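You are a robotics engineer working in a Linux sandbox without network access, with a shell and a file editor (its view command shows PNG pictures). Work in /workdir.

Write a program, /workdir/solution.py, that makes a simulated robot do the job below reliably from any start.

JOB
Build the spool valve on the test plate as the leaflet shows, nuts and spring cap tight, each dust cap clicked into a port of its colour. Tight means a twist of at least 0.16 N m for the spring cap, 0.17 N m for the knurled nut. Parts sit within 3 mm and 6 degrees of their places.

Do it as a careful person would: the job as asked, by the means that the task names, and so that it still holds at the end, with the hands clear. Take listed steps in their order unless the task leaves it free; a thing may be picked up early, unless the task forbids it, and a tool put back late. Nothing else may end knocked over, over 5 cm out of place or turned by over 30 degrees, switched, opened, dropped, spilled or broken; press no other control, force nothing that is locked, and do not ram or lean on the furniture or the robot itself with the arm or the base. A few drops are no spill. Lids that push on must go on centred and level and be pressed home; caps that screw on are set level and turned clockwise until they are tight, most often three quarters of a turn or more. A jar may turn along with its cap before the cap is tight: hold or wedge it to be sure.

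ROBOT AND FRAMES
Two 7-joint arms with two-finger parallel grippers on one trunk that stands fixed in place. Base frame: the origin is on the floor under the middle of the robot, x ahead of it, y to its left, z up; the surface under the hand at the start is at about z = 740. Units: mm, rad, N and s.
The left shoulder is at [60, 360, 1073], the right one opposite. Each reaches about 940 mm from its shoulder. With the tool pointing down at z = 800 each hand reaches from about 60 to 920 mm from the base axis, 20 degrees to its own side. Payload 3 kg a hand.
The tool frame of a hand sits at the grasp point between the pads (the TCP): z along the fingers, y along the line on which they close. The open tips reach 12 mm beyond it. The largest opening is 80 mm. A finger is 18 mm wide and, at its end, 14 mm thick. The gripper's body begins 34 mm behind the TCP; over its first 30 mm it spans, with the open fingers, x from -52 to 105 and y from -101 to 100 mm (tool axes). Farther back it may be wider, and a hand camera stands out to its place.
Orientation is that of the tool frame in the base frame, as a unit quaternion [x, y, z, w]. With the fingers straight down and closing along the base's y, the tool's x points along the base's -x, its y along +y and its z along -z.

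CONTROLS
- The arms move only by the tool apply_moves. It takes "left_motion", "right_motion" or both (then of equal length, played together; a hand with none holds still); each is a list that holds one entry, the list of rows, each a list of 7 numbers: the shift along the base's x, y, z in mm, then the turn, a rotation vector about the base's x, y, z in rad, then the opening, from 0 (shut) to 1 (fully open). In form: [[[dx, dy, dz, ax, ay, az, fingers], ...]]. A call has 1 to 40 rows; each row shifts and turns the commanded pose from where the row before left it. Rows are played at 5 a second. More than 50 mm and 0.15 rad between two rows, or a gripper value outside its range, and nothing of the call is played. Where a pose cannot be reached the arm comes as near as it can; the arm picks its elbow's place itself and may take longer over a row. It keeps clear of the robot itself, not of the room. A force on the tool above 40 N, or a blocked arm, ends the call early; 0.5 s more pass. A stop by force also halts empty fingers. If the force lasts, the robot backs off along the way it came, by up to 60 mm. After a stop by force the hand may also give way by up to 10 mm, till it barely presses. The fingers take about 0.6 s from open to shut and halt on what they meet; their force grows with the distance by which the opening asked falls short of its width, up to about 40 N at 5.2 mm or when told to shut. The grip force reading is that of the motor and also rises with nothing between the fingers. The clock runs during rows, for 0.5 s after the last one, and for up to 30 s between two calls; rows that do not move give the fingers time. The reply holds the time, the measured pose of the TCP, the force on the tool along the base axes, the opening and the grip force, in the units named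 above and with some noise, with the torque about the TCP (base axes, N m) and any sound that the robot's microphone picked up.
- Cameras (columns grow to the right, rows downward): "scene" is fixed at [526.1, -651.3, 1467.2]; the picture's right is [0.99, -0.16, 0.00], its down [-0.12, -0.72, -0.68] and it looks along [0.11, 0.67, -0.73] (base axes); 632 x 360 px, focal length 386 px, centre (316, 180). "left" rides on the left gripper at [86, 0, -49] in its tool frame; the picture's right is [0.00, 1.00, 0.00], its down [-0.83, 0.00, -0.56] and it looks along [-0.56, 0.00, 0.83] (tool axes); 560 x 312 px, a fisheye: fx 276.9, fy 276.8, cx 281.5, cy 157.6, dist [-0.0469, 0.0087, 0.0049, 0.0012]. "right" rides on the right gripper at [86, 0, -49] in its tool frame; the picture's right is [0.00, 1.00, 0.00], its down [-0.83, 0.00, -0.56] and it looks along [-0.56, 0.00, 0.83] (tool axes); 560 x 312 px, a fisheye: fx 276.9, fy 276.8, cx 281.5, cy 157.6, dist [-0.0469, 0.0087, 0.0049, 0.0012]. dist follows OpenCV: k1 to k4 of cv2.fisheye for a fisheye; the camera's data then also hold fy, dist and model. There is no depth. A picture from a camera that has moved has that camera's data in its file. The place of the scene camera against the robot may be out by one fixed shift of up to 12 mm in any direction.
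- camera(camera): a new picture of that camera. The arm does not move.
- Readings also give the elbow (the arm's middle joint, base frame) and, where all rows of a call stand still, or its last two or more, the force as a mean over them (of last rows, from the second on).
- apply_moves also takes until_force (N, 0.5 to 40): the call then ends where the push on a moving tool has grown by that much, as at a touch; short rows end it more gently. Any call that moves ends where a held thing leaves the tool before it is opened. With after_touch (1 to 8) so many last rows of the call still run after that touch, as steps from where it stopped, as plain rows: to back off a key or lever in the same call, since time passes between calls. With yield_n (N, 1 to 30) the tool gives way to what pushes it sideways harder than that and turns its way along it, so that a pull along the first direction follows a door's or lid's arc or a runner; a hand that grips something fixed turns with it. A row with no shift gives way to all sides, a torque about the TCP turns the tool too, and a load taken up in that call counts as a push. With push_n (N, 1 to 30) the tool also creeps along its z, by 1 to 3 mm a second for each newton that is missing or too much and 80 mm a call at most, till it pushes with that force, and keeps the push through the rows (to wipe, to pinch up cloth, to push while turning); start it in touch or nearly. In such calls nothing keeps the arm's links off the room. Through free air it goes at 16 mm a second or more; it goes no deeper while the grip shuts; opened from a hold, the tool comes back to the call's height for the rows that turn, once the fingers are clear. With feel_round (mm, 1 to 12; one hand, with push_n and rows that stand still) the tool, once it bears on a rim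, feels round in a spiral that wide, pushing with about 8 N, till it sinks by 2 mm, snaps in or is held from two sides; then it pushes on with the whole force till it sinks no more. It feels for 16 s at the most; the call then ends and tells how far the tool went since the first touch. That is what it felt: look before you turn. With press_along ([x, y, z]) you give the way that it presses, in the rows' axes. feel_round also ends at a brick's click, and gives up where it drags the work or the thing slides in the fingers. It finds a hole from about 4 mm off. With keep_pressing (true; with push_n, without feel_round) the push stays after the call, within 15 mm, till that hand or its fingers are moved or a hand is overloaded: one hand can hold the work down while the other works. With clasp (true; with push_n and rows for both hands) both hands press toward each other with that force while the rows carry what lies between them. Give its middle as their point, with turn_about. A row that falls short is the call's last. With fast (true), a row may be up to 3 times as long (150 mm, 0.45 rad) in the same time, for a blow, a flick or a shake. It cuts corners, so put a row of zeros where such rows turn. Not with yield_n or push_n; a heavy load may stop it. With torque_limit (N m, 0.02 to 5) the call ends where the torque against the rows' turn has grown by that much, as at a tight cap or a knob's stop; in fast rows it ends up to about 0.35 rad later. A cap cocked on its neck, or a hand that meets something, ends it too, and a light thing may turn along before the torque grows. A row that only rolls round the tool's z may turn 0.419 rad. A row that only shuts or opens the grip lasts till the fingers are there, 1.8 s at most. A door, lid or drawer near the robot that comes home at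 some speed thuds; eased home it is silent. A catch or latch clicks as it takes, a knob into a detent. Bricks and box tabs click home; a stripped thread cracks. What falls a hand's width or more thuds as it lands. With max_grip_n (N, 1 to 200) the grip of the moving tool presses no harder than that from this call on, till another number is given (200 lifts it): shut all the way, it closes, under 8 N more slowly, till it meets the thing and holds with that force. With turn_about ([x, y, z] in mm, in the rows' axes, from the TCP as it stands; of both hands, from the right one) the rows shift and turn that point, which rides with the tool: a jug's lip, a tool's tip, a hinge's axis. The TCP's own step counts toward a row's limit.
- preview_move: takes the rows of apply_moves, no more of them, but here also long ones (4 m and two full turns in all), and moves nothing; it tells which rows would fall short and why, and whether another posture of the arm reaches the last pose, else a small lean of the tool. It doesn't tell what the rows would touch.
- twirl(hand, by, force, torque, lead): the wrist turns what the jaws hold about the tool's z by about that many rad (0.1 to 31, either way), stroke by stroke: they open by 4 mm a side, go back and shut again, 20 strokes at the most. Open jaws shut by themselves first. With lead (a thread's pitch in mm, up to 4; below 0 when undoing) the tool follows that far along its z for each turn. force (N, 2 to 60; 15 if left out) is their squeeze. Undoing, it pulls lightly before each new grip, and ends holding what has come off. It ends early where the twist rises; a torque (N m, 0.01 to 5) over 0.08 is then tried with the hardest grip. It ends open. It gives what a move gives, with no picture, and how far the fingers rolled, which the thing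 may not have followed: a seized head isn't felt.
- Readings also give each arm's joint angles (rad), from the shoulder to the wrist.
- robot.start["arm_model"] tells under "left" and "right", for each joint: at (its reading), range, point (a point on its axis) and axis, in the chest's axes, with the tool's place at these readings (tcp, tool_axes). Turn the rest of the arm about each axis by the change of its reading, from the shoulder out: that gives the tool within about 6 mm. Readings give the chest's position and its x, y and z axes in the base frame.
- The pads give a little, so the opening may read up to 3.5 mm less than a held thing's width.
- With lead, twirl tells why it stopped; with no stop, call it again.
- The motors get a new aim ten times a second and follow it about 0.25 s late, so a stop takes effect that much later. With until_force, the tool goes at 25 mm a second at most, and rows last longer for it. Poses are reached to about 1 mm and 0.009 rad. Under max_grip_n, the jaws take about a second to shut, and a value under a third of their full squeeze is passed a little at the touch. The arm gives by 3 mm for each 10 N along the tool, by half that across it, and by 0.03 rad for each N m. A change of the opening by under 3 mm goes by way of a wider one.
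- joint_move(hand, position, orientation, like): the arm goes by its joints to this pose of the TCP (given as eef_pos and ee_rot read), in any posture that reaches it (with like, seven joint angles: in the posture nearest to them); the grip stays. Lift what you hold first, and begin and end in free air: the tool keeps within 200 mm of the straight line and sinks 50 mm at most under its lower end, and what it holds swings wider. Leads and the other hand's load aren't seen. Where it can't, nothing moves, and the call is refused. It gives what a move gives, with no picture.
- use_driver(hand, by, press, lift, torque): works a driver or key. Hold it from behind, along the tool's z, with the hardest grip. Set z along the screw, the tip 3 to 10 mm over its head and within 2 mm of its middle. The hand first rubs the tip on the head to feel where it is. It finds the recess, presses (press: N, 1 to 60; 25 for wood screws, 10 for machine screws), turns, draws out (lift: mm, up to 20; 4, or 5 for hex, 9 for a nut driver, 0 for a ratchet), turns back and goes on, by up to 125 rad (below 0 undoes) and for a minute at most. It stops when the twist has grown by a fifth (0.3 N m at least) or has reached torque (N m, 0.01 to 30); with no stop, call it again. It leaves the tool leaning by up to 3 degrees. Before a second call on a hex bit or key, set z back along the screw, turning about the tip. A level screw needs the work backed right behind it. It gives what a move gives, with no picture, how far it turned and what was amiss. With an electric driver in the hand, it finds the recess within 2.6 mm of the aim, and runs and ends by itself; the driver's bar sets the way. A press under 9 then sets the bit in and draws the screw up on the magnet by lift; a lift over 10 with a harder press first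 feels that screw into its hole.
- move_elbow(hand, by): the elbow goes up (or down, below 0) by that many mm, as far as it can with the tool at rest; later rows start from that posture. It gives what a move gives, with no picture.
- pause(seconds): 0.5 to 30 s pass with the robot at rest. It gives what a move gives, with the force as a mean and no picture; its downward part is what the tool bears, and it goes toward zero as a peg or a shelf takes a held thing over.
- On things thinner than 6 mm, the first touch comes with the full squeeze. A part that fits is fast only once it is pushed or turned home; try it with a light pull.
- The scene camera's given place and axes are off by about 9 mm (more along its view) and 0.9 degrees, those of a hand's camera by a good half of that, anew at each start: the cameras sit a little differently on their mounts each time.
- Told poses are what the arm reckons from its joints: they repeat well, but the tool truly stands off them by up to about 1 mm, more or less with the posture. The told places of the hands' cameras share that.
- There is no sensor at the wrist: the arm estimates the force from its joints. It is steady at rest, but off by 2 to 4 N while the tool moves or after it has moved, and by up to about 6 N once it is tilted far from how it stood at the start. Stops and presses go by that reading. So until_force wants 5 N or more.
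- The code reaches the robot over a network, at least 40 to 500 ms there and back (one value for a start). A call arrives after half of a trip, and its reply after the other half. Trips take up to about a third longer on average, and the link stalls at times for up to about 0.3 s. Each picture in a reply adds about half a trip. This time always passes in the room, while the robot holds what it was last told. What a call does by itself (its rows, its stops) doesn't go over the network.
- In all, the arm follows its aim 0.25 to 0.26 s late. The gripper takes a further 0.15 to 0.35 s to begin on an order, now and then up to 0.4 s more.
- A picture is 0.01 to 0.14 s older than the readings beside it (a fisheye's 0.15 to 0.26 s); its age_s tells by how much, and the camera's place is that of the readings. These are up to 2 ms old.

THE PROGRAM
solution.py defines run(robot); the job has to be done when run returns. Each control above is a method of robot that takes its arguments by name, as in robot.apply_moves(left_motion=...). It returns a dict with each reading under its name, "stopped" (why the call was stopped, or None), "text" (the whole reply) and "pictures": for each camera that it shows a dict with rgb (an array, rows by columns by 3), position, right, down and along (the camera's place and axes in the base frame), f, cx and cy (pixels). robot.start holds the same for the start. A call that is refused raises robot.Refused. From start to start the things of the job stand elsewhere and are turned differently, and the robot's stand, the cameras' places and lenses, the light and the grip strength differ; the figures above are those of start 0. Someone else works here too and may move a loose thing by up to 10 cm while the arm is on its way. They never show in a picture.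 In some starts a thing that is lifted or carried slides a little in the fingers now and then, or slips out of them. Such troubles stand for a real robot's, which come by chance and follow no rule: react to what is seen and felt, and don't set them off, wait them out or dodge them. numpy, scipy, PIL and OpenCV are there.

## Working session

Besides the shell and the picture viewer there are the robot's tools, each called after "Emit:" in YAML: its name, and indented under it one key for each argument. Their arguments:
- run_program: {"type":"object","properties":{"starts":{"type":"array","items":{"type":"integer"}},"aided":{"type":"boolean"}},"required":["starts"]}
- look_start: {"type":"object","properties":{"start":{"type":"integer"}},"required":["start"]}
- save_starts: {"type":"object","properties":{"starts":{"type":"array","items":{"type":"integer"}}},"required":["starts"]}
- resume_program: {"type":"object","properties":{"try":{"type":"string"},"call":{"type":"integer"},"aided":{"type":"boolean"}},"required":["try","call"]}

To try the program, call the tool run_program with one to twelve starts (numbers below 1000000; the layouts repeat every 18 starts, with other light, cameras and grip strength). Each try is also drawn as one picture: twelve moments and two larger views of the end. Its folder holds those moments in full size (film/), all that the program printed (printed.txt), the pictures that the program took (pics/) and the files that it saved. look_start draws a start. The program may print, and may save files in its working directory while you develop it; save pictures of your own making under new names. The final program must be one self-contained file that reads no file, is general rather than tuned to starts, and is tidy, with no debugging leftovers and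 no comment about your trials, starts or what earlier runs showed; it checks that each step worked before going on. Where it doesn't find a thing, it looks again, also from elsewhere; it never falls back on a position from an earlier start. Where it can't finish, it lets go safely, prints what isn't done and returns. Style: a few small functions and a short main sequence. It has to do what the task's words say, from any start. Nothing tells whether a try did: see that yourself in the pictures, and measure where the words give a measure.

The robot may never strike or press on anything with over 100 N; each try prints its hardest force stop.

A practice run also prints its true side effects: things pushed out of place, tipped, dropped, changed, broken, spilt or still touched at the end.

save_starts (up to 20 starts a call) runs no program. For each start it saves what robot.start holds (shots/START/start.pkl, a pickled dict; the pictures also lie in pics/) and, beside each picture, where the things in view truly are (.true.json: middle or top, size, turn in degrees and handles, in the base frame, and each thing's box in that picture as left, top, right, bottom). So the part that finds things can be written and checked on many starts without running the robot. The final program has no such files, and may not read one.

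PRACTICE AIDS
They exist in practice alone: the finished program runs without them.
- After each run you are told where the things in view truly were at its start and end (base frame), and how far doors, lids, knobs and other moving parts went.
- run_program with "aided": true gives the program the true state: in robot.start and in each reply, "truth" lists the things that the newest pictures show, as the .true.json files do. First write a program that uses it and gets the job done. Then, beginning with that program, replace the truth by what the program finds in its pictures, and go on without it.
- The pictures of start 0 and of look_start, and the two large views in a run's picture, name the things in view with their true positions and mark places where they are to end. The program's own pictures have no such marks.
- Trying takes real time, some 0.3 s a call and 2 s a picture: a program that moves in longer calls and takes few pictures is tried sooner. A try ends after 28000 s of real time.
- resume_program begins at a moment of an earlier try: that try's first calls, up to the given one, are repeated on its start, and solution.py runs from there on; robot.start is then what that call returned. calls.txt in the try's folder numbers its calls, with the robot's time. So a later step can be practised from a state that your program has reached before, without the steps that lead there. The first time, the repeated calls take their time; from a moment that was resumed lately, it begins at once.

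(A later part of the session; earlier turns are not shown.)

Emit:
run_program:
  starts: [212,213,214,215,216,217,218,219,220,221,222,223]

```text
start 212: the program ran to its end; ended at 1385 s after 709 calls; force stops 0; side effects: none; picture: runs/035_start212/film.png
truly, at the start (base frame, mm): valve body middle [734.0, 106.0, 779.0], turned -177.0 degrees; bronze sleeve middle [747.0, 33.0, 784.0], turned 158.0 degrees; passed spool middle [562.0, 153.0, 790.0], turned -109.0 degrees; spring seat middle [630.0, 179.0, 750.0], turned 6.0 degrees; coil spring middle [414.0, 25.0, 753.0], turned 137.0 degrees; spring cap middle [694.0, -247.0, 775.0], turned 18.0 degrees; knurled nut middle [484.0, -382.0, 748.0], turned -48.0 degrees; knurled nut middle [528.0, -169.0, 748.0], turned -52.0 degrees; red dust cap middle [672.0, -332.0, 751.0], turned -7.0 degrees; yellow dust cap middle [760.0, -135.0, 751.0], turned 89.0 degrees; yellow dust cap middle [569.0, -410.0, 751.0], turned 35.0 degrees; green dust cap middle [545.0, -223.0, 751.0], turned 69.0 degrees; plug holder middle [580.0, -328.0, 750.0], turned -73.0 degrees
truly, at the end (base frame, mm): valve body middle [651.0, -79.0, 804.0], turned 90.0 degrees; bronze sleeve middle [651.0, -79.0, 809.0], turned 130.0 degrees; spring seat middle [651.0, -80.0, 868.0], turned -9.0 degrees; coil spring middle [652.0, -80.0, 883.0], turned 122.0 degrees; spring cap middle [651.0, -79.0, 868.0], turned 41.0 degrees; knurled nut middle [651.0, -138.0, 783.0], turned 176.0 degrees; knurled nut middle [651.0, -22.0, 783.0], turned 19.0 degrees; red dust cap middle [581.0, -5.0, 767.0], turned 37.0 degrees; yellow dust cap middle [581.0, -55.0, 767.0], turned -30.0 degrees; yellow dust cap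 middle [581.0, -105.0, 767.0], turned 170.0 degrees; green dust cap middle [581.0, -155.0, 767.0], turned 54.0 degrees; plug holder middle [580.0, -328.0, 750.0], turned -73.0 degrees
Mishap: the fingers did not shut on the body.
The valve is built.

start 213: the program ran to its end; ended at 1432 s after 671 calls; force stops 0; side effects: none; picture: runs/035_start213/film.png
truly, at the start (base frame, mm): valve body middle [854.0, -3.0, 779.0], turned -54.0 degrees; bronze sleeve middle [560.0, 143.0, 784.0], turned 58.0 degrees; passed spool middle [692.0, 135.0, 790.0], turned -105.0 degrees; spring seat middle [824.0, 174.0, 750.0], turned 129.0 degrees; coil spring middle [642.0, 71.0, 753.0], turned 10.0 degrees; spring cap middle [855.0, -279.0, 775.0], turned 8.0 degrees; knurled nut middle [598.0, -338.0, 748.0], turned 177.0 degrees; knurled nut middle [662.0, -216.0, 748.0], turned -136.0 degrees; red dust cap middle [684.0, -262.0, 751.0], turned 26.0 degrees; yellow dust cap middle [845.0, -156.0, 751.0], turned 121.0 degrees; yellow dust cap middle [576.0, -282.0, 751.0], turned 44.0 degrees; green dust cap middle [640.0, -40.0, 751.0], turned 39.0 degrees; plug holder middle [714.0, -379.0, 750.0], turned -91.0 degrees
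truly, at the end (base frame, mm): valve body middle [751.0, -80.0, 804.0], turned -90.0 degrees; bronze sleeve middle [751.0, -80.0, 809.0], turned 24.0 degrees; passed spool middle [751.0, -80.0, 815.0], turned -97.0 degrees; spring seat middle [751.0, -80.0, 868.0], turned 129.0 degrees; spring cap middle [751.0, -80.0, 868.0], turned 45.0 degrees; knurled nut middle [751.0, -138.0, 783.0], turned 15.0 degrees; knurled nut middle [751.0, -22.0, 783.0], turned -122.0 degrees; red dust cap middle [681.0, -5.0, 767.0], turned 3.0 degrees; yellow dust cap middle [681.0, -105.0, 767.0], turned 98.0 degrees; yellow dust cap middle [681.0, -55.0, 767.0], turned 111.0 degrees; green dust cap middle [681.0, -155.0, 767.0], turned 99.0 degrees; plug holder middle [714.0, -379.0, 750.0], turned -91.0 degrees
Mishap: the fingers did not shut on the nut.
The valve is built.

start 214: the program ran to its end; ended at 1437 s after 577 calls; force stops 0; side effects: none; picture: runs/035_start214/film.png
truly, at the start (base frame, mm): valve body middle [652.0, 368.0, 779.0], turned 26.0 degrees; bronze sleeve middle [562.0, 202.0, 784.0], turned 142.0 degrees; passed spool middle [722.0, 244.0, 790.0], turned -109.0 degrees; spring seat middle [695.0, 190.0, 750.0], turned -87.0 degrees; coil spring middle [540.0, 84.0, 753.0], turned -63.0 degrees; spring cap middle [455.0, -350.0, 775.0], turned -20.0 degrees; knurled nut middle [553.0, -205.0, 748.0], turned -99.0 degrees; knurled nut middle [577.0, -30.0, 748.0], turned 5.0 degrees; red dust cap middle [676.0, -189.0, 751.0], turned -67.0 degrees; yellow dust cap middle [834.0, -271.0, 751.0], turned -79.0 degrees; yellow dust cap middle [834.0, -200.0, 751.0], turned 36.0 degrees; green dust cap middle [618.0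, -460.0, 751.0], turned 103.0 degrees; plug holder middle [611.0, -305.0, 750.0], turned -90.0 degrees
truly, at the end (base frame, mm): valve body middle [701.0, -30.0, 804.0], turned -90.0 degrees; bronze sleeve middle [701.0, -30.0, 809.0], turned 128.0 degrees; spring seat middle [701.0, -30.0, 868.0], turned -102.0 degrees; coil spring middle [701.0, -30.0, 883.0], turned -63.0 degrees; spring cap middle [701.0, -30.0, 868.0], turned 10.0 degrees; knurled nut middle [701.0, 28.0, 783.0], turned -21.0 degrees; knurled nut middle [701.0, -88.0, 783.0], turned -97.0 degrees; red dust cap middle [631.0, 45.0, 767.0], turned -53.0 degrees; yellow dust cap middle [631.0, -5.0, 767.0], turned -87.0 degrees; yellow dust cap middle [631.0, -55.0, 767.0], turned 74.0 degrees; green dust cap middle [631.0, -105.0, 767.0], turned 127.0 degrees; plug holder middle [611.0, -305.0, 750.0], turned -90.0 degrees
The valve is built.

start 215: the program ran to its end; ended at 1293 s after 598 calls; force stops 0; side effects: none; picture: runs/035_start215/film.png
truly, at the start (base frame, mm): valve body middle [687.0, 178.0, 779.0], turned -8.0 degrees; bronze sleeve middle [436.0, -66.0, 784.0], turned -167.0 degrees; passed spool middle [674.0, 275.0, 790.0], turned -89.0 degrees; spring seat middle [493.0, 0.0, 750.0], turned 95.0 degrees; coil spring middle [580.0, 214.0, 753.0], turned -50.0 degrees; spring cap middle [500.0, -120.0, 775.0], turned -9.0 degrees; knurled nut middle [380.0, -126.0, 748.0], turned -73.0 degrees; knurled nut middle [530.0, -227.0, 748.0], turned -90.0 degrees; red dust cap middle [775.0, -287.0, 751.0], turned -119.0 degrees; yellow dust cap middle [703.0, -127.0, 751.0], turned -179.0 degrees; yellow dust cap middle [715.0, -219.0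, 751.0], turned 138.0 degrees; green dust cap middle [656.0, -403.0, 751.0], turned -78.0 degrees; plug holder middle [561.0, -355.0, 750.0], turned -90.0 degrees; leaflet middle [919.0, -6.0, 873.0], turned -88.0 degrees
truly, at the end (base frame, mm): valve body middle [651.0, -80.0, 804.0], turned 90.0 degrees; bronze sleeve middle [651.0, -80.0, 809.0], turned -174.0 degrees; spring seat middle [651.0, -80.0, 868.0], turned 126.0 degrees; coil spring middle [652.0, -80.0, 883.0], turned -63.0 degrees; spring cap middle [651.0, -80.0, 868.0], turned -9.0 degrees; knurled nut middle [651.0, -22.0, 783.0], turned -46.0 degrees; knurled nut middle [651.0, -138.0, 783.0], turned 74.0 degrees; red dust cap middle [581.0, -5.0, 767.0], turned -80.0 degrees; yellow dust cap middle [581.0, -105.0, 767.0], turned 77.0 degrees; yellow dust cap middle [581.0, -55.0, 767.0], turned -102.0 degrees; green dust cap middle [581.0, -155.0, 767.0], turned -41.0 degrees; plug holder middle [561.0, -355.0, 750.0], turned -90.0 degrees
The valve is built.

start 216: the program ran to its end; ended at 1474 s after 594 calls; force stops 0; side effects: none; picture: runs/035_start216/film.png
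truly, at the start (base frame, mm): valve body middle [733.0, 188.0, 779.0], turned 119.0 degrees; bronze sleeve middle [547.0, 187.0, 784.0], turned 90.0 degrees; passed spool middle [635.0, 191.0, 790.0], turned -74.0 degrees; spring seat middle [765.0, 2.0, 750.0], turned 171.0 degrees; coil spring middle [463.0, -40.0, 753.0], turned -114.0 degrees; spring cap middle [717.0, -289.0, 775.0], turned -52.0 degrees; knurled nut middle [647.0, -223.0, 748.0], turned 160.0 degrees; knurled nut middle [461.0, -223.0, 748.0], turned 9.0 degrees; red dust cap middle [686.0, -380.0, 751.0], turned -99.0 degrees; yellow dust cap middle [724.0, -87.0, 751.0], turned -162.0 degrees; yellow dust cap middle [728.0, -226.0, 751.0], turned 34.0 degrees; green dust cap middle [649.0, -286.0, 751.0], turned -171.0 degrees; plug holder middle [561.0, -305.0, 750.0], turned -90.0 degrees
truly, at the end (base frame, mm): valve body middle [651.0, -29.0, 804.0], turned 90.0 degrees; bronze sleeve middle [651.0, -29.0, 809.0], turned 67.0 degrees; spring seat middle [651.0, -30.0, 868.0], turned -83.0 degrees; coil spring middle [651.0, -30.0, 883.0], turned -121.0 degrees; spring cap middle [651.0, -29.0, 868.0], turned -29.0 degrees; knurled nut middle [651.0, 28.0, 783.0], turned 153.0 degrees; knurled nut middle [651.0, -88.0, 783.0], turned -142.0 degrees; red dust cap middle [581.0, 45.0, 767.0], turned -55.0 degrees; yellow dust cap middle [581.0, -55.0, 767.0], turned 121.0 degrees; yellow dust cap middle [581.0, -5.0, 767.0], turned 94.0 degrees; green dust cap middle [581.0, -105.0, 767.0], turned -148.0 degrees; plug holder middle [561.0, -305.0, 750.0], turned -90.0 degrees
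The valve is built.

start 217: the program ran to its end; ended at 1527 s after 591 calls; force stops 0; side effects: none; picture: runs/035_start217/film.png
truly, at the start (base frame, mm): valve body middle [741.0, 303.0, 779.0], turned -55.0 degrees; bronze sleeve middle [681.0, 172.0, 784.0], turned 171.0 degrees; passed spool middle [487.0, 310.0, 790.0], turned -115.0 degrees; spring seat middle [773.0, 137.0, 750.0], turned -170.0 degrees; coil spring middle [556.0, 359.0, 753.0], turned -40.0 degrees; spring cap middle [703.0, -149.0, 775.0], turned -166.0 degrees; knurled nut middle [752.0, -22.0, 748.0], turned -160.0 degrees; knurled nut middle [387.0, -133.0, 748.0], turned -140.0 degrees; red dust cap middle [631.0, -336.0, 751.0], turned -180.0 degrees; yellow dust cap middle [462.0, 113.0, 751.0], turned -88.0 degrees; yellow dust cap middle [733.0, -297.0, 751.0], turned -90.0 degrees; green dust cap middle [590.0, -127.0, 751.0], turned -81.0 degrees; plug holder middle [561.0, -255.0, 750.0], turned -90.0 degrees; leaflet middle [919.0, -50.0, 873.0], turned -88.0 degrees
truly, at the end (base frame, mm): valve body middle [651.0, 20.0, 804.0], turned -90.0 degrees; spring cap middle [651.0, 20.0, 868.0], turned -148.0 degrees; knurled nut middle [651.0, 78.0, 783.0], turned -100.0 degrees; knurled nut middle [651.0, -38.0, 783.0], turned 46.0 degrees; red dust cap middle [581.0, 95.0, 767.0], turned -113.0 degrees; yellow dust cap middle [581.0, 45.0, 767.0], turned -49.0 degrees; yellow dust cap middle [581.0, -5.0, 767.0], turned -83.0 degrees; green dust cap middle [581.0, -55.0, 767.0], turned -73.0 degrees; plug holder middle [561.0, -255.0, 750.0], turned -90.0 degrees
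The valve is built.

start 218: the program ran to its end; ended at 1374 s after 642 calls; force stops 0; side effects: none; picture: runs/035_start218/film.png
truly, at the start (base frame, mm): valve body middle [685.0, 189.0, 779.0], turned -43.0 degrees; bronze sleeve middle [770.0, 35.0, 784.0], turned 6.0 degrees; passed spool middle [444.0, 274.0, 790.0], turned -114.0 degrees; spring seat middle [538.0, -131.0, 750.0], turned -31.0 degrees; coil spring middle [654.0, 320.0, 753.0], turned -125.0 degrees; spring cap middle [721.0, -195.0, 775.0], turned -6.0 degrees; knurled nut middle [401.0, -94.0, 748.0], turned 42.0 degrees; knurled nut middle [414.0, -299.0, 748.0], turned 71.0 degrees; red dust cap middle [643.0, -391.0, 751.0], turned -15.0 degrees; yellow dust cap middle [667.0, -146.0, 751.0], turned -139.0 degrees; yellow dust cap middle [483.0, -82.0, 751.0], turned -87.0 degrees; green dust cap middle [508.0, -247.0, 751.0], turned 140.0 degrees; plug holder middle [561.0, -305.0, 750.0], turned -90.0 degrees; leaflet middle [911.0, -37.0, 873.0], turned -89.0 degrees
truly, at the end (base frame, mm): valve body middle [651.0, -30.0, 804.0], turned -90.0 degrees; bronze sleeve middle [651.0, -30.0, 809.0], turned -38.0 degrees; spring seat middle [651.0, -30.0, 868.0], turned 29.0 degrees; coil spring middle [651.0, -31.0, 883.0], turned -148.0 degrees; spring cap middle [651.0, -30.0, 868.0], turned 8.0 degrees; knurled nut middle [651.0, -88.0, 783.0], turned 25.0 degrees; knurled nut middle [651.0, 28.0, 783.0], turned 98.0 degrees; red dust cap middle [581.0, 45.0, 767.0], turned 31.0 degrees; yellow dust cap middle [581.0, -55.0, 767.0], turned -170.0 degrees; yellow dust cap middle [581.0, -5.0, 767.0], turned -42.0 degrees; green dust cap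 middle [581.0, -105.0, 767.0], turned -145.0 degrees; plug holder middle [561.0, -305.0, 750.0], turned -90.0 degrees
The valve is built.

start 219: the program ran to its end; ended at 1344 s after 569 calls; force stops 0; side effects: none; picture: runs/035_start219/film.png
truly, at the start (base frame, mm): valve body middle [591.0, 190.0, 779.0], turned 30.0 degrees; bronze sleeve middle [770.0, 164.0, 784.0], turned 68.0 degrees; passed spool middle [484.0, 228.0, 790.0], turned -60.0 degrees; spring seat middle [780.0, -1.0, 750.0], turned -128.0 degrees; coil spring middle [734.0, 311.0, 753.0], turned 116.0 degrees; spring cap middle [766.0, -351.0, 775.0], turned -121.0 degrees; knurled nut middle [632.0, -300.0, 748.0], turned -150.0 degrees; knurled nut middle [428.0, -175.0, 748.0], turned -82.0 degrees; red dust cap middle [755.0, -219.0, 751.0], turned -122.0 degrees; yellow dust cap middle [707.0, -65.0, 751.0], turned 99.0 degrees; yellow dust cap middle [490.0, -345.0, 751.0], turned 161.0 degrees; green dust cap middle [709.0, 9.0, 751.0], turned -127.0 degrees; plug holder middle [561.0, -255.0, 750.0], turned -90.0 degrees; leaflet middle [944.0, 67.0, 873.0], turned -85.0 degrees
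truly, at the end (base frame, mm): valve body middle [650.0, 20.0, 804.0], turned 90.0 degrees; bronze sleeve middle [651.0, 20.0, 809.0], turned 51.0 degrees; passed spool middle [443.0, 137.0, 790.0], turned -87.0 degrees; spring seat middle [780.0, -1.0, 750.0], turned -128.0 degrees; coil spring middle [734.0, 311.0, 753.0], turned 116.0 degrees; spring cap middle [766.0, -351.0, 775.0], turned -121.0 degrees; knurled nut middle [651.0, 78.0, 783.0], turned -86.0 degrees; knurled nut middle [651.0, -38.0, 783.0], turned 116.0 degrees; red dust cap middle [755.0, -219.0, 751.0], turned -122.0 degrees; yellow dust cap middle [707.0, -65.0, 751.0], turned 99.0 degrees; yellow dust cap middle [490.0, -345.0, 751.0], turned 161.0 degrees; green dust cap middle [441.0, 19.0, 751.0], turned 143.0 degrees; plug holder middle [561.0, -255.0, 750.0], turned -90.0 degrees
Mishap: the left arm did not get to [651.  20. 968.]: stopped in row 8 (left hand): the held thing left the tool; the commanded pose is now the measured one.
Mishap: the left arm did not get to [443. 149. 802.]: stopped in row 14 (left hand): the arm was blocked (forearm on something outside); the commanded pose is now the measured one.
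Mishap: the left arm did not get to [443. 149. 801.]: stopped in row 4 (left hand): the arm was blocked (forearm on something outside); the commanded pose is now the measured one.
Mishap: the spool does not come along.
Mishap: the left arm did not get to [520. 144. 990.]: stopped in row 2 (left hand): the arm was blocked; the commanded pose is now the measured one.
Mishap: the left arm did not get to [520. 143. 990.]: stopped in row 2 (left hand): the arm was blocked; the commanded pose is now the measured one.
Mishap: the left arm did not get to [520. 142. 990.]: stopped in row 2 (left hand): the arm was blocked; the commanded pose is now the measured one.
Mishap: the left arm did not get to [520. 140. 990.]: stopped in row 2 (left hand): the arm was blocked (forearm on something outside); the commanded pose is now the measured one.
Mishap: the left arm did not get to [520. 140. 990.]: stopped in row 2 (left hand): the arm was blocked; the commanded pose is now the measured one.
Mishap: the left arm did not get to [520. 138. 990.]: stopped in row 2 (left hand): the arm was blocked; the commanded pose is now the measured one.
Stopped, as the spool could not be put in. Not done: spool, seat, spring, cap, red, yellow, yellow, green.

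start 220: the program ran to its end; ended at 1194 s after 613 calls; force stops 0; side effects: none; picture: runs/035_start220/film.png
truly, at the start (base frame, mm): valve body middle [822.0, -30.0, 779.0], turned -83.0 degrees; bronze sleeve middle [654.0, 164.0, 784.0], turned -4.0 degrees; passed spool middle [725.0, 168.0, 790.0], turned -115.0 degrees; spring seat middle [812.0, 257.0, 750.0], turned 38.0 degrees; coil spring middle [567.0, 21.0, 753.0], turned -30.0 degrees; spring cap middle [805.0, -389.0, 775.0], turned -128.0 degrees; knurled nut middle [514.0, -335.0, 748.0], turned -87.0 degrees; knurled nut middle [577.0, -90.0, 748.0], turned -33.0 degrees; red dust cap middle [760.0, -123.0, 751.0], turned 176.0 degrees; yellow dust cap middle [587.0, 80.0, 751.0], turned 110.0 degrees; yellow dust cap middle [674.0, -274.0, 751.0], turned -179.0 degrees; green dust cap middle [823.0, -284.0, 751.0], turned -149.0 degrees; plug holder middle [611.0, -305.0, 750.0], turned -90.0 degrees
truly, at the end (base frame, mm): valve body middle [701.0, -29.0, 804.0], turned -90.0 degrees; spring cap middle [701.0, -29.0, 868.0], turned -98.0 degrees; knurled nut middle [701.0, 28.0, 783.0], turned -51.0 degrees; knurled nut middle [701.0, -88.0, 783.0], turned -144.0 degrees; red dust cap middle [631.0, 45.0, 767.0], turned -85.0 degrees; yellow dust cap middle [631.0, -55.0, 767.0], turned 21.0 degrees; yellow dust cap middle [631.0, -5.0, 767.0], turned -68.0 degrees; green dust cap middle [631.0, -105.0, 767.0], turned -126.0 degrees; plug holder middle [611.0, -305.0, 750.0], turned -90.0 degrees
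The valve is built.

start 221: the program ran to its end; ended at 1407 s after 669 calls; force stops 0; side effects: none; picture: runs/035_start221/film.png
truly, at the start (base frame, mm): valve body middle [475.0, 217.0, 779.0], turned 143.0 degrees; bronze sleeve middle [765.0, 59.0, 784.0], turned -172.0 degrees; passed spool middle [653.0, 240.0, 790.0], turned -79.0 degrees; spring seat middle [772.0, 120.0, 750.0], turned 30.0 degrees; coil spring middle [848.0, 58.0, 753.0], turned 158.0 degrees; spring cap middle [811.0, -9.0, 775.0], turned 148.0 degrees; knurled nut middle [860.0, -151.0, 748.0], turned 170.0 degrees; knurled nut middle [502.0, -314.0, 748.0], turned 119.0 degrees; red dust cap middle [799.0, -290.0, 751.0], turned 113.0 degrees; yellow dust cap middle [740.0, -193.0, 751.0], turned -106.0 degrees; yellow dust cap middle [530.0, -402.0, 751.0], turned -33.0 degrees; green dust cap middle [658.0, -446.0, 751.0], turned 148.0 degrees; plug holder middle [611.0, -305.0, 750.0], turned -90.0 degrees
truly, at the end (base frame, mm): valve body middle [701.0, -30.0, 804.0], turned 90.0 degrees; bronze sleeve middle [701.0, -30.0, 809.0], turned 158.0 degrees; passed spool middle [701.0, -30.0, 815.0], turned -94.0 degrees; spring seat middle [701.0, -30.0, 868.0], turned 38.0 degrees; coil spring middle [701.0, -31.0, 883.0], turned 121.0 degrees; spring cap middle [701.0, -30.0, 868.0], turned 43.0 degrees; knurled nut middle [701.0, 28.0, 783.0], turned -118.0 degrees; knurled nut middle [701.0, -88.0, 783.0], turned -19.0 degrees; red dust cap middle [631.0, 45.0, 767.0], turned 149.0 degrees; yellow dust cap middle [631.0, -55.0, 767.0], turned -106.0 degrees; yellow dust cap middle [631.0, -5.0, 767.0], turned 50.0 degrees; green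 dust cap middle [631.0, -105.0, 767.0], turned 149.0 degrees; plug holder middle [611.0, -305.0, 750.0], turned -90.0 degrees
The valve is built.

start 222: the program ran to its end; ended at 1844 s after 762 calls; force stops 0; side effects: none; picture: runs/035_start222/film.png
truly, at the start (base frame, mm): valve body middle [737.0, 297.0, 779.0], turned 81.0 degrees; bronze sleeve middle [652.0, 115.0, 784.0], turned 71.0 degrees; passed spool middle [651.0, 337.0, 790.0], turned -93.0 degrees; spring seat middle [584.0, 172.0, 750.0], turned 85.0 degrees; coil spring middle [495.0, -23.0, 753.0], turned 27.0 degrees; spring cap middle [772.0, -150.0, 775.0], turned -10.0 degrees; knurled nut middle [836.0, -207.0, 748.0], turned -35.0 degrees; knurled nut middle [498.0, -324.0, 748.0], turned 85.0 degrees; red dust cap middle [825.0, -133.0, 751.0], turned -8.0 degrees; yellow dust cap middle [834.0, -13.0, 751.0], turned 73.0 degrees; yellow dust cap middle [744.0, -243.0, 751.0], turned -10.0 degrees; green dust cap middle [613.0, -146.0, 751.0], turned -44.0 degrees; plug holder middle [611.0, -305.0, 750.0], turned -90.0 degrees
truly, at the end (base frame, mm): valve body middle [701.0, -30.0, 804.0], turned 90.0 degrees; spring cap middle [701.0, -30.0, 868.0], turned -3.0 degrees; knurled nut middle [701.0, -88.0, 783.0], turned 91.0 degrees; knurled nut middle [701.0, 28.0, 783.0], turned 112.0 degrees; red dust cap middle [631.0, 45.0, 767.0], turned -31.0 degrees; yellow dust cap middle [631.0, -5.0, 767.0], turned -160.0 degrees; yellow dust cap middle [631.0, -55.0, 767.0], turned -2.0 degrees; green dust cap middle [631.0, -105.0, 767.0], turned -66.0 degrees; plug holder middle [611.0, -305.0, 750.0], turned -90.0 degrees
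Mishap: the right arm did not get to [701. -29. 972.]: stopped in row 8 (right hand): the held thing left the tool; the commanded pose is now the measured one.
The valve is built.

start 223: the program ran to its end; ended at 1325 s after 658 calls; force stops 0; side effects: none; picture: runs/035_start223/film.png
truly, at the start (base frame, mm): valve body middle [715.0, 339.0, 779.0], turned 20.0 degrees; bronze sleeve middle [660.0, 98.0, 784.0], turned -116.0 degrees; passed spool middle [627.0, 176.0, 790.0], turned -122.0 degrees; spring seat middle [532.0, -150.0, 750.0], turned 93.0 degrees; coil spring middle [478.0, -40.0, 753.0], turned 63.0 degrees; spring cap middle [707.0, -271.0, 775.0], turned -105.0 degrees; knurled nut middle [805.0, -55.0, 748.0], turned -27.0 degrees; knurled nut middle [774.0, -334.0, 748.0], turned -34.0 degrees; red dust cap middle [785.0, -392.0, 751.0], turned 115.0 degrees; yellow dust cap middle [704.0, -477.0, 751.0], turned 82.0 degrees; yellow dust cap middle [752.0, -125.0, 751.0], turned -169.0 degrees; green dust cap middle [797.0, -269.0, 751.0], turned -31.0 degrees; plug holder middle [611.0, -355.0, 750.0], turned -90.0 degrees
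truly, at the end (base frame, mm): valve body middle [701.0, -81.0, 804.0], turned -90.0 degrees; bronze sleeve middle [701.0, -81.0, 809.0], turned -124.0 degrees; passed spool middle [701.0, -81.0, 815.0], turned -137.0 degrees; spring seat middle [701.0, -81.0, 868.0], turned 101.0 degrees; coil spring middle [701.0, -82.0, 883.0], turned 56.0 degrees; spring cap middle [701.0, -81.0, 868.0], turned -83.0 degrees; knurled nut middle [701.0, -138.0, 783.0], turned -94.0 degrees; knurled nut middle [701.0, -22.0, 783.0], turned -53.0 degrees; red dust cap middle [631.0, -5.0, 767.0], turned 160.0 degrees; yellow dust cap middle [631.0, -55.0, 767.0], turned 165.0 degrees; yellow dust cap middle [631.0, -105.0, 767.0], turned -109.0 degrees; green dust cap middle [631.0, -155.0, 767.0], turned -9.0 degrees; plug holder middle [611.0, -355.0, 750.0], turned -90.0 degrees
The valve is built.
```

```bash
cd /workdir; ls runs/035_start219 runs/035_start219/film; ls runs/035_start219/pics | tail -20; tail -75 runs/035_start219/calls.txt | cut -c1-260
```

```text
runs/035_start219:
calls.txt
film
film.png
pics
printed.txt
solution.py

runs/035_start219/film:
00_0s.png
01_40s.png
02_73s.png
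03_106s.png
04_180s.png
05_266s.png
06_446s.png
07_633s.png
08_841s.png
09_985s.png
10_1170s.png
11_1344s.png
547_left.json
547_left.png
552_left.json
552_left.png
563_left.json
563_left.png
577_left.json
577_left.png
582_left.json
582_left.png
587_left.json
587_left.png
593_left.json
593_left.png
600_left.json
600_left.png
610_left.json
610_left.png
615_left.json
615_left.png
495 1204.9 s apply_moves
496 1206.2 s pause
497 1206.6 s camera
498 1209.0 s apply_moves
499 1212.7 s joint_move
500 1214.6 s apply_moves
501 1215.7 s apply_moves
502 1216.8 s apply_moves
503 1217.8 s apply_moves
504 1218.9 s apply_moves
505 1220.0 s apply_moves
506 1222.9 s apply_moves
507 1224.2 s pause
508 1224.6 s camera
509 1226.4 s apply_moves
510 1227.9 s apply_moves
511 1233.4 s apply_moves
512 1235.7 s apply_moves
513 1237.1 s apply_moves
514 1238.5 s pause
515 1239.8 s apply_moves
516 1241.0 s apply_moves
517 1243.5 s apply_moves
518 1249.0 s joint_move
519 1251.1 s apply_moves
520 1252.5 s pause
521 1252.8 s camera
522 1255.3 s apply_moves
523 1258.7 s joint_move
524 1260.8 s apply_moves
525 1262.1 s pause
526 1262.5 s camera
527 1265.1 s apply_moves
528 1268.4 s joint_move
529 1270.6 s apply_moves
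530 1272.0 s pause
531 1272.3 s camera
532 1286.4 s apply_moves
533 1289.1 s apply_moves
534 1292.3 s joint_move
535 1295.2 s apply_moves
536 1296.5 s pause
537 1296.9 s camera
538 1298.4 s apply_moves
539 1299.4 s apply_moves
540 1300.5 s apply_moves
541 1303.4 s apply_moves
542 1304.7 s pause
543 1305.1 s camera
544 1306.5 s apply_moves
545 1307.5 s apply_moves
546 1308.6 s apply_moves
547 1309.7 s apply_moves
548 1311.2 s apply_moves
549 1312.6 s apply_moves
550 1317.6 s apply_moves
551 1319.1 s apply_moves
552 1320.5 s pause
553 1320.8 s camera
554 1323.1 s apply_moves
555 1325.1 s apply_moves
556 1326.5 s apply_moves
557 1327.9 s pause
558 1328.3 s camera
559 1330.5 s apply_moves
560 1331.8 s apply_moves
561 1333.3 s apply_moves
562 1334.7 s pause
563 1335.8 s apply_moves
564 1336.9 s apply_moves
565 1338.1 s apply_moves
566 1339.2 s apply_moves
567 1340.3 s apply_moves
568 1342.4 s apply_moves
569 1344.0 s apply_moves
```

View /workdir/runs/035_start219/film.png

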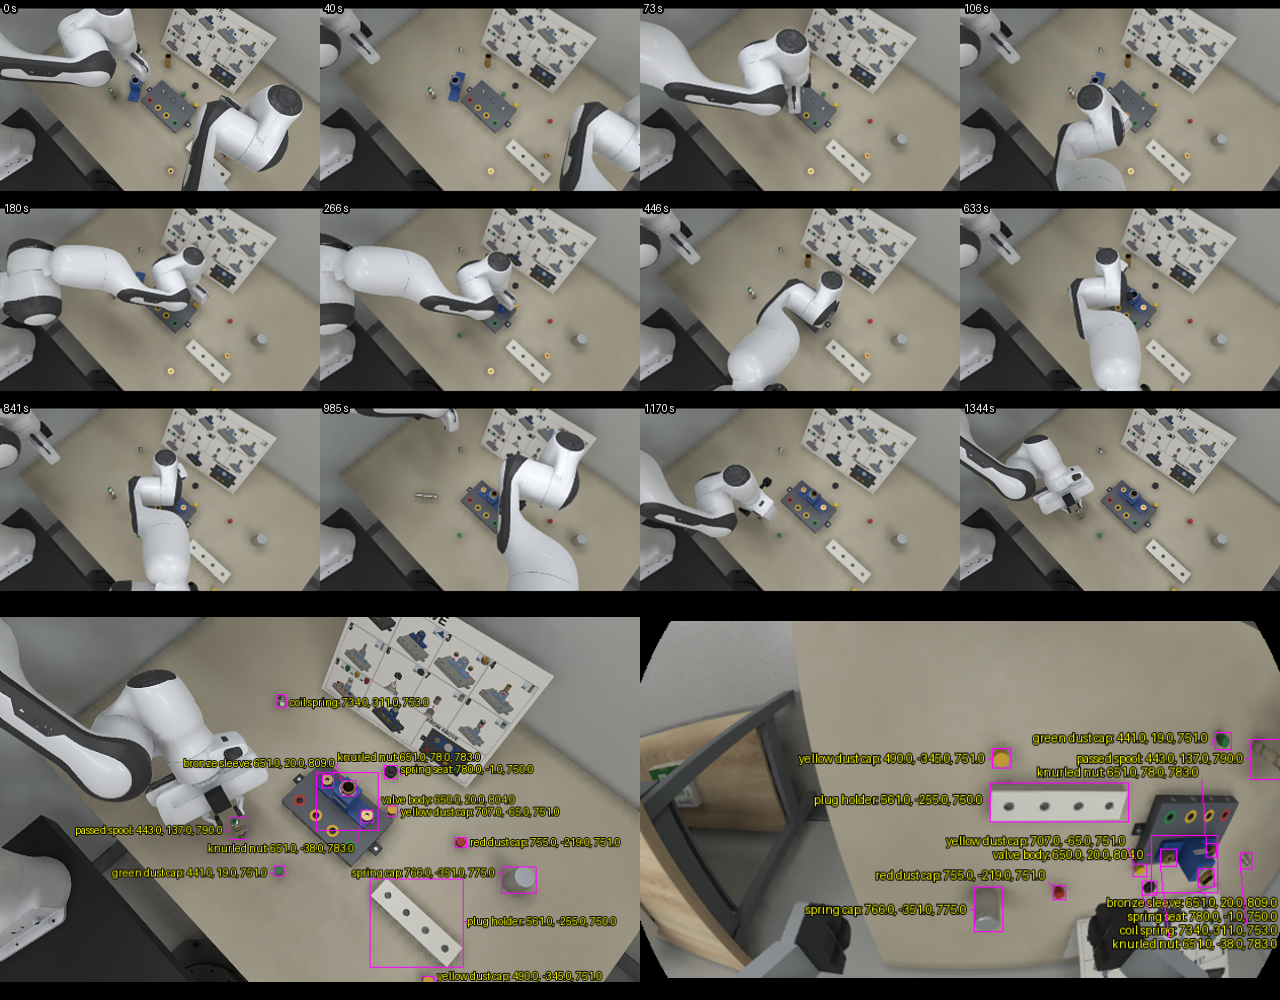

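```bash
cd /workdir; cat > solution.py <<'EOF'
import numpy as np
def show(r, tag):
    print(tag, r['left_eef_pos'], r['left_ee_rot'], 'q', r['left_joint angles'] if 'left_joint angles' in r else [k for k in r if 'joint' in k], 'el', r['left_elbow'], r['left_ft_force'], r['stopped'])
def run(robot):
    print(robot.start['text'])
    show(robot.start, 'start')
    r = robot.move_elbow(hand='left', by=150)
    print(r['text']); show(r, 'elbow')
    r = robot.move_elbow(hand='left', by=150)
    print(r['text']); show(r, 'elbow')
EOF
```

```text
(no output)
```

Emit:
resume_program:
  try: "035_start219"
  call: 550

```text
start 219: the program ran to its end; ended at 1322 s after 2 calls; force stops 0; side effects: sv spool is still touched; picture: runs/036_start219/film.png
truly, at the start (base frame, mm): valve body middle [591.0, 190.0, 779.0], turned 30.0 degrees; bronze sleeve middle [770.0, 164.0, 784.0], turned 68.0 degrees; passed spool middle [484.0, 228.0, 790.0], turned -60.0 degrees; spring seat middle [780.0, -1.0, 750.0], turned -128.0 degrees; coil spring middle [734.0, 311.0, 753.0], turned 116.0 degrees; spring cap middle [766.0, -351.0, 775.0], turned -121.0 degrees; knurled nut middle [632.0, -300.0, 748.0], turned -150.0 degrees; knurled nut middle [428.0, -175.0, 748.0], turned -82.0 degrees; red dust cap middle [755.0, -219.0, 751.0], turned -122.0 degrees; yellow dust cap middle [707.0, -65.0, 751.0], turned 99.0 degrees; yellow dust cap middle [490.0, -345.0, 751.0], turned 161.0 degrees; green dust cap middle [709.0, 9.0, 751.0], turned -127.0 degrees; plug holder middle [561.0, -255.0, 750.0], turned -90.0 degrees; leaflet middle [944.0, 67.0, 873.0], turned -85.0 degrees
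truly, at the end (base frame, mm): valve body middle [650.0, 20.0, 804.0], turned 90.0 degrees; bronze sleeve middle [651.0, 20.0, 809.0], turned 51.0 degrees; passed spool middle [439.0, 138.0, 801.0], turned -89.0 degrees; spring seat middle [780.0, -1.0, 750.0], turned -128.0 degrees; coil spring middle [734.0, 311.0, 753.0], turned 116.0 degrees; spring cap middle [766.0, -351.0, 775.0], turned -121.0 degrees; knurled nut middle [651.0, 78.0, 783.0], turned -86.0 degrees; knurled nut middle [651.0, -38.0, 783.0], turned 116.0 degrees; red dust cap middle [755.0, -219.0, 751.0], turned -122.0 degrees; yellow dust cap middle [707.0, -65.0, 751.0], turned 99.0 degrees; yellow dust cap middle [490.0, -345.0, 751.0], turned 161.0 degrees; green dust cap middle [441.0, 19.0, 751.0], turned 143.0 degrees; plug holder middle [561.0, -255.0, 750.0], turned -90.0 degrees
3, -4.538]
the left forearm leant on something, up to 63 N
chest position: [-0.0, 0.2, 1073.0]
chest axes: [[1.0, 0.0, 0.0], [0.0, 1.0, -0.0001], [0.0, 0.0001, 1.0]]
stops so far: 1
stopped in row 14 (left hand): the arm was blocked (forearm on something outside); the commanded pose is now the measured one
start [441.9, 148.0, 805.0] [0.769, 0.571, -0.23, 0.173] q [-0.963, 0.846, 1.063, 2.578, -0.545, 0.311, -1.34] el [269.0, 535.2, 1251.8] [0.3, 2.5, -3.9] stopped in row 14 (left hand): the arm was blocked (forearm on something outside); the commanded pose is now the measured one
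t: 1320.5
left_eef_pos: [442.1, 147.6, 805.5]
left_ee_rot: [0.769, 0.57, -0.229, 0.173]
left_ft_force: [1.0, 3.0, -4.8]
left_torque: [-0.22, 0.35, 0.05]
left_grip_width: 21.7
left_finger_force: 23.1
left_joint angles: [-0.122, 0.333, 0.51, 2.522, 1.019, 0.501, -2.454]
left_elbow: [234.9, 341.2, 1348.0]
left hand out of reach, approached as far as the arm can: row 1
right_eef_pos: [400.6, -389.7, 1060.3]
right_ee_rot: [-0.002, 1.0, 0.001, -0.003]
right_ft_force: [0.9, 0.8, -0.5]
right_torque: [-0.02, 0.02, -0.01]
right_grip_width: 79.7
right_finger_force: 0.1
right_joint angles: [-0.084, -0.642, -0.003, 2.702, -0.002, 1.086, -0.089]
right_elbow: [-63.0, -350.1, 1375.0]
chest position: [-0.0, -0.0, 1073.0]
chest axes: [[1.0, 0.0, 0.0], [0.0, 1.0, 0.0001], [0.0, -0.0001, 1.0]]
stops so far: 1
elbow [442.1, 147.6, 805.5] [0.769, 0.57, -0.229, 0.173] q [-0.122, 0.333, 0.51, 2.522, 1.019, 0.501, -2.454] el [234.9, 341.2, 1348.0] [1.0, 3.0, -4.8] None
t: 1321.7
left_eef_pos: [441.8, 147.9, 805.1]
left_ee_rot: [0.769, 0.571, -0.229, 0.173]
left_ft_force: [1.7, 3.9, -3.7]
left_torque: [-0.16, 0.27, 0.0]
left_grip_width: 21.7
left_finger_force: 23.3
left_joint angles: [-0.124, 0.333, 0.511, 2.522, 1.018, 0.501, -2.452]
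left_elbow: [234.9, 341.2, 1348.0]
left hand out of reach, approached as far as the arm can: row 1
right_eef_pos: [400.6, -389.5, 1060.3]
right_ee_rot: [-0.002, 1.0, 0.001, -0.003]
right_ft_force: [0.8, 0.9, -0.5]
right_torque: [0.01, 0.04, -0.07]
right_grip_width: 79.7
right_finger_force: 0.1
right_joint angles: [-0.084, -0.642, -0.003, 2.702, -0.002, 1.086, -0.089]
right_elbow: [-62.9, -349.8, 1376.0]
chest position: [-0.0, 0.1, 1073.0]
chest axes: [[1.0, 0.0, 0.0], [0.0, 1.0, 0.0], [0.0, 0.0, 1.0]]
stops so far: 1
elbow [441.8, 147.9, 805.1] [0.769, 0.571, -0.229, 0.173] q [-0.124, 0.333, 0.511, 2.522, 1.018, 0.501, -2.452] el [234.9, 341.2, 1348.0] [1.7, 3.9, -3.7] None
```

```bash
cd /workdir; cat > dev/el.py <<'EOF'
import glob,re,numpy as np
pat=re.compile(r'([lr]) \[([^\]]*)\] y(\S+) p(\S+) el \[([^\]]*)\] q \[([^\]]*)\]')
out=[]
for f in sorted(glob.glob('/workdir/runs/0[23]*/joints.txt')):
    last={}
    for line in open(f):
        n,c=line.split()[:2]
        for h,p,y,pt,el,q in pat.findall(line):
            p,el,q=[np.array(s.split(),float) for s in (p,el,q)]
            s=1 if h=='l' else -1
            if h in last and np.abs(last[h][2]-q).max()>0.02:
                out.append((s*el[1],el[2],f.split('/')[3],n,c,h,p,y,pt,el,q,last[h]))
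            last[h]=(p,el,q,y,pt)
E=np.array([o[:2] for o in out]); print(len(E),np.percentile(E[:,0],[0,1,50,90,99,99.9,100]),np.percentile(E[:,1],[0,.1,1,10,50,100]))
out.sort(key=lambda o:-o[0]); seen=set()
np.set_printoptions(linewidth=200,suppress=True)
for o in out[:400]:
    k=(o[2],int(o[3])//25)
    if k in seen: continue
    seen.add(k); print(*o[2:11],'<-',o[11][0],o[11][3],o[11][4],o[11][1])
    if len(seen)>30: break
EOF
python3 dev/el.py; cat runs/036_start219/printed.txt | head -30; grep -l "leant" runs/*/log.txt | head
```

```text
18565 [ 35.  72. 300. 377. 557. 646. 678.] [1041. 1060. 1084. 1164. 1299. 1400.]
023_start34 772 apply_moves r [ 463. -602.  844.] 110 -0 [  -5. -678. 1109.] [ 1.11 -1.43 -1.66  2.37 -1.54  1.41 -1.58] <- [ 464. -603.  990.] 109 0 [  -6. -672. 1142.]
022_start12 95 apply_moves r [ 567. -475.  834.] 127 -0 [ 138. -676. 1104.] [-1.58  1.44  1.45  2.2  -1.54  1.41 -1.61] <- [ 568. -476.  960.] 127 0 [ 129. -670. 1150.]
022_start12 779 apply_moves r [ 568. -476.  834.] 127 0 [ 139. -675. 1104.] [-1.58  1.44  1.45  2.2  -1.53  1.41 -1.61] <- [ 567. -476.  960.] 127 -0 [ 128. -670. 1151.]
023_start34 776 apply_moves r [ 520. -602.  990.] 110 -0 [  47. -673. 1166.] [ 1.27 -1.32 -1.38  2.16 -1.26  1.59 -1.6 ] <- [ 463. -602.  844.] 110 -0 [  -6. -678. 1110.]
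022_start2 302 apply_moves r [ 408. -185.  819.] 60 37 [ 157. -671. 1100.] [-1.5   1.37  1.1   2.73 -2.15  0.58  0.36] <- [ 409. -185.  768.] 60 37 [ 165. -669. 1061.]
022_start2 296 apply_moves r [ 408. -185.  766.] 60 37 [ 165. -669. 1060.] [-1.45  1.46  0.96  2.64 -2.3   0.56  0.35] <- [ 408. -171.  766.] 135 -53 [ 350. -399. 1218.]
024_start103 240 apply_moves r [ 453. -206.  820.] 105 37 [ 187. -659. 1108.] [-1.41  1.37  1.23  2.52 -1.14  0.79 -1.06] <- [ 453. -206.  768.] 105 37 [ 202. -654. 1086.]
024_start106 637 apply_moves r [ 617. -460.  765.] 52 -0 [ 210. -646. 1125.] [ 1.81 -1.31 -1.93  2.01 -1.48  1.15 -0.3 ] <- [ 617. -460.  805.] 52 -0 [ 202. -645. 1147.]
023_start25 500 apply_moves r [ 406. -146.  849.] 120 37 [ 223. -639. 1117.] [-1.29  1.36  1.32  2.56 -1.05  0.89 -1.15] <- [ 405. -146.  798.] 120 37 [ 236. -634. 1095.]
023_start25 493 apply_moves r [ 406. -144.  799.] 120 37 [ 231. -638. 1078.] [-1.25  1.46  1.19  2.51 -1.21  0.88 -1.12] <- [ 399. -139.  767.] 135 -53 [ 358. -376. 1206.]
024_start104 708 apply_moves r [ 544. -221.  848.] 105 15 [ 246. -627. 1103.] [ 1.93 -1.44 -1.71  2.26 -1.36  1.21 -0.85] <- [ 544. -221.  990.] 105 15 [ 234. -624. 1154.]
022_start2 272 joint_move r [ 414. -181.  960.] 167 -0 [ 237. -626. 1142.] [-1.24  1.42  1.82  2.57 -1.28  1.57 -1.56] <- [ 520. -185.  960.] 67 0 [ 136. -332. 1389.]
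023_start22 872 apply_moves r [ 520. -160.  990.] 105 37 [ 228. -626. 1159.] [-1.27  1.31  1.63  2.32 -0.81  1.02 -0.98] <- [ 494. -160.  819.] 105 37 [ 247. -625. 1108.]
024_start103 211 apply_moves r [ 455. -200.  833.] 162 -0 [ 248. -623. 1119.] [-1.21  1.4   1.46  2.51 -1.56  1.36 -1.54] <- [ 454. -200.  990.] 162 -0 [ 251. -622. 1109.]
024_start103 252 joint_move r [ 455. -200.  990.] 162 0 [ 251. -623. 1109.] [-1.19  1.54  1.89  2.45 -1.3   1.74 -1.54] <- [ 520. -203.  991.] 62 -0 [ 120. -352. 1394.]
023_start33 145 apply_moves r [ 598. -337.  837.] 75 0 [ 235. -620. 1164.] [ 1.9  -1.23 -1.78  2.15 -1.38  1.21 -0.47] <- [ 598. -337.  990.] 75 0 [ 206. -613. 1220.]
023_start33 157 apply_moves r [ 597. -338.  758.] 75 -0 [ 253. -618. 1125.] [ 1.97 -1.31 -1.94  2.1  -1.51  1.13 -0.44] <- [ 598. -338.  758.] 75 -0 [ 255. -616. 1130.]
023_start26 689 joint_move r [ 546. -186.  990.] 83 25 [ 214. -617. 1203.] [-1.31  1.17  1.65  2.34 -1.01  0.96 -0.52] <- [ 399. -390. 1060.] -0 -0 [ -65. -369. 1375.]
023_start25 459 apply_moves r [ 396. -134.  816.] 135 19 [ 269. -607. 1118.] [-1.12  1.37  1.34  2.52 -1.33  1.1  -1.08] <- [ 396. -134.  765.] 135 19 [ 280. -600. 1100.]
023_start25 1109 apply_moves r [ 600. -236.  848.] 90 15 [ 264. -605. 1145.] [-1.13  1.28  1.35  2.13 -1.25  1.03 -0.7 ] <- [ 600. -236.  990.] 90 15 [ 240. -603. 1196.]
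023_start26 705 apply_moves r [ 545. -187.  776.] 82 26 [ 271. -604. 1127.] [-1.09  1.29  1.12  2.27 -1.41  0.63 -0.46] <- [ 545. -187.  768.] 82 26 [ 273. -603. 1122.]
023_start18 370 joint_move r [ 416. -152.  990.] 171 0 [ 258. -603. 1164.] [-1.14  1.36  1.88  2.5  -1.2   1.58 -1.58] <- [ 520. -156.  989.] 71 -0 [ 129. -331. 1391.]
023_start25 1125 apply_moves r [ 599. -235.  776.] 90 15 [ 279. -599. 1114.] [-1.07  1.35  1.21  2.09 -1.37  0.94 -0.68] <- [ 600. -236.  767.] 90 15 [ 280. -598. 1109.]
022_start13 1016 joint_move r [545. -87. 960.] 93 37 [ 284. -594. 1118.] [-1.06  1.42  1.54  2.25 -1.12  0.89 -0.6 ] <- [545. -80. 960.] 170 -0 [ 336. -511. 1160.]
023_start25 289 apply_moves r [ 704. -389.  831.] 137 0 [ 282. -592. 1131.] [-1.06  1.32  1.31  1.74 -1.36  1.28 -1.78] <- [ 704. -391.  990.] 138 -0 [ 265. -582. 1196.]
024_start107 296 apply_moves r [ 529. -182.  864.] 162 0 [ 286. -592. 1117.] [-1.06  1.42  1.52  2.27 -1.48  1.43 -1.63] <- [ 529. -182.  990.] 163 0 [ 282. -589. 1145.]
023_start25 1067 apply_moves r [ 603. -238.  835.] 153 -0 [ 288. -591. 1113.] [-1.04  1.41  1.43  2.08 -1.5   1.37 -1.65] <- [ 604. -238.  990.] 153 0 [ 288. -588. 1122.]
024_start107 189 apply_moves r [ 530. -182.  865.] 162 -0 [ 286. -591. 1118.] [-1.05  1.41  1.52  2.27 -1.49  1.43 -1.62] <- [ 530. -183.  990.] 163 0 [ 282. -589. 1144.]
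023_start26 395 apply_moves l [463. 207. 849.] -105 37 [ 208.  590. 1250.] [-1.29  0.9   1.25  2.58 -0.48  0.52 -1.46] <- [463. 206. 799.] -105 37 [ 240.  585. 1227.]
022_start14 324 joint_move r [ 528. -177.  960.] 162 -0 [ 281. -589. 1147.] [-1.06  1.37  1.73  2.25 -1.32  1.56 -1.62] <- [ 521. -180.  960.] 61 0 [ 137. -330. 1389.]
023_start25 927 apply_moves r [493. -83. 847.] 105 37 [ 291. -589. 1103.] [-1.03  1.4   1.29  2.32 -1.15  0.75 -0.83] <- [493. -83. 796.] 105 37 [ 300. -581. 1082.]
t: 1317.6
left_eef_pos: [441.9, 148.0, 805.0]
left_ee_rot: [0.769, 0.571, -0.23, 0.173]
left_ft_force: [0.3, 2.5, -3.9]
left_torque: [-0.16, 0.08, 0.21]
left_grip_width: 21.7
left_finger_force: 23.2
left_joint angles: [-0.963, 0.846, 1.063, 2.578, -0.545, 0.311, -1.34]
left_elbow: [269.0, 535.2, 1251.8]
right_eef_pos: [400.5, -389.7, 1060.3]
right_ee_rot: [-0.002, 1.0, 0.001, -0.003]
right_ft_force: [1.3, 0.1, -0.2]
right_torque: [-0.18, 0.16, -0.04]
right_grip_width: 79.7
right_finger_force: 0.0
right_joint angles: [-0.084, -0.642, -0.003, 2.704, -0.002, 1.086, -0.091]
right_elbow: [-63.2, -350.0, 1375.9]
left joints allow a turn about the tool's z of: [2.793, -4.538]
the left forearm leant on something, up to 63 N
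chest position: [-0.0, 0.2, 1073.0]
chest axes: [[1.0, 0.0, 0.0], [0.0, 1.0, -0.0001], [0.0, 0.0001, 1.0]]
stops so far: 1
stopped in row 14 (left hand): the arm was blocked (forearm on something outside); the commanded pose is now the measured one
start [441.9, 148.0, 805.0] [0.769, 0.571, -0.23, 0.173] q [-0.963, 0.846, 1.063, 2.578, -0.545, 0.311, -1.34] el [269.0, 535.2, 1251.8] [0.3, 2.5, -3.9] stopped in row 14 (left hand): the arm was blocked (forearm on something outside); the commanded pose is now the measured one
t: 1320.5
left_eef_pos: [442.1, 147.6, 805.5]
left_ee_rot: [0.769, 0.57, -0.229, 0.173]
left_ft_force: [1.0, 3.0, -4.8]
left_torque: [-0.22, 0.35, 0.05]
left_grip_width: 21.7
runs/018_start5/log.txt
runs/018_start6/log.txt
runs/021_start13/log.txt
runs/021_start5/log.txt
runs/022_start9/log.txt
runs/023_start25/log.txt
```

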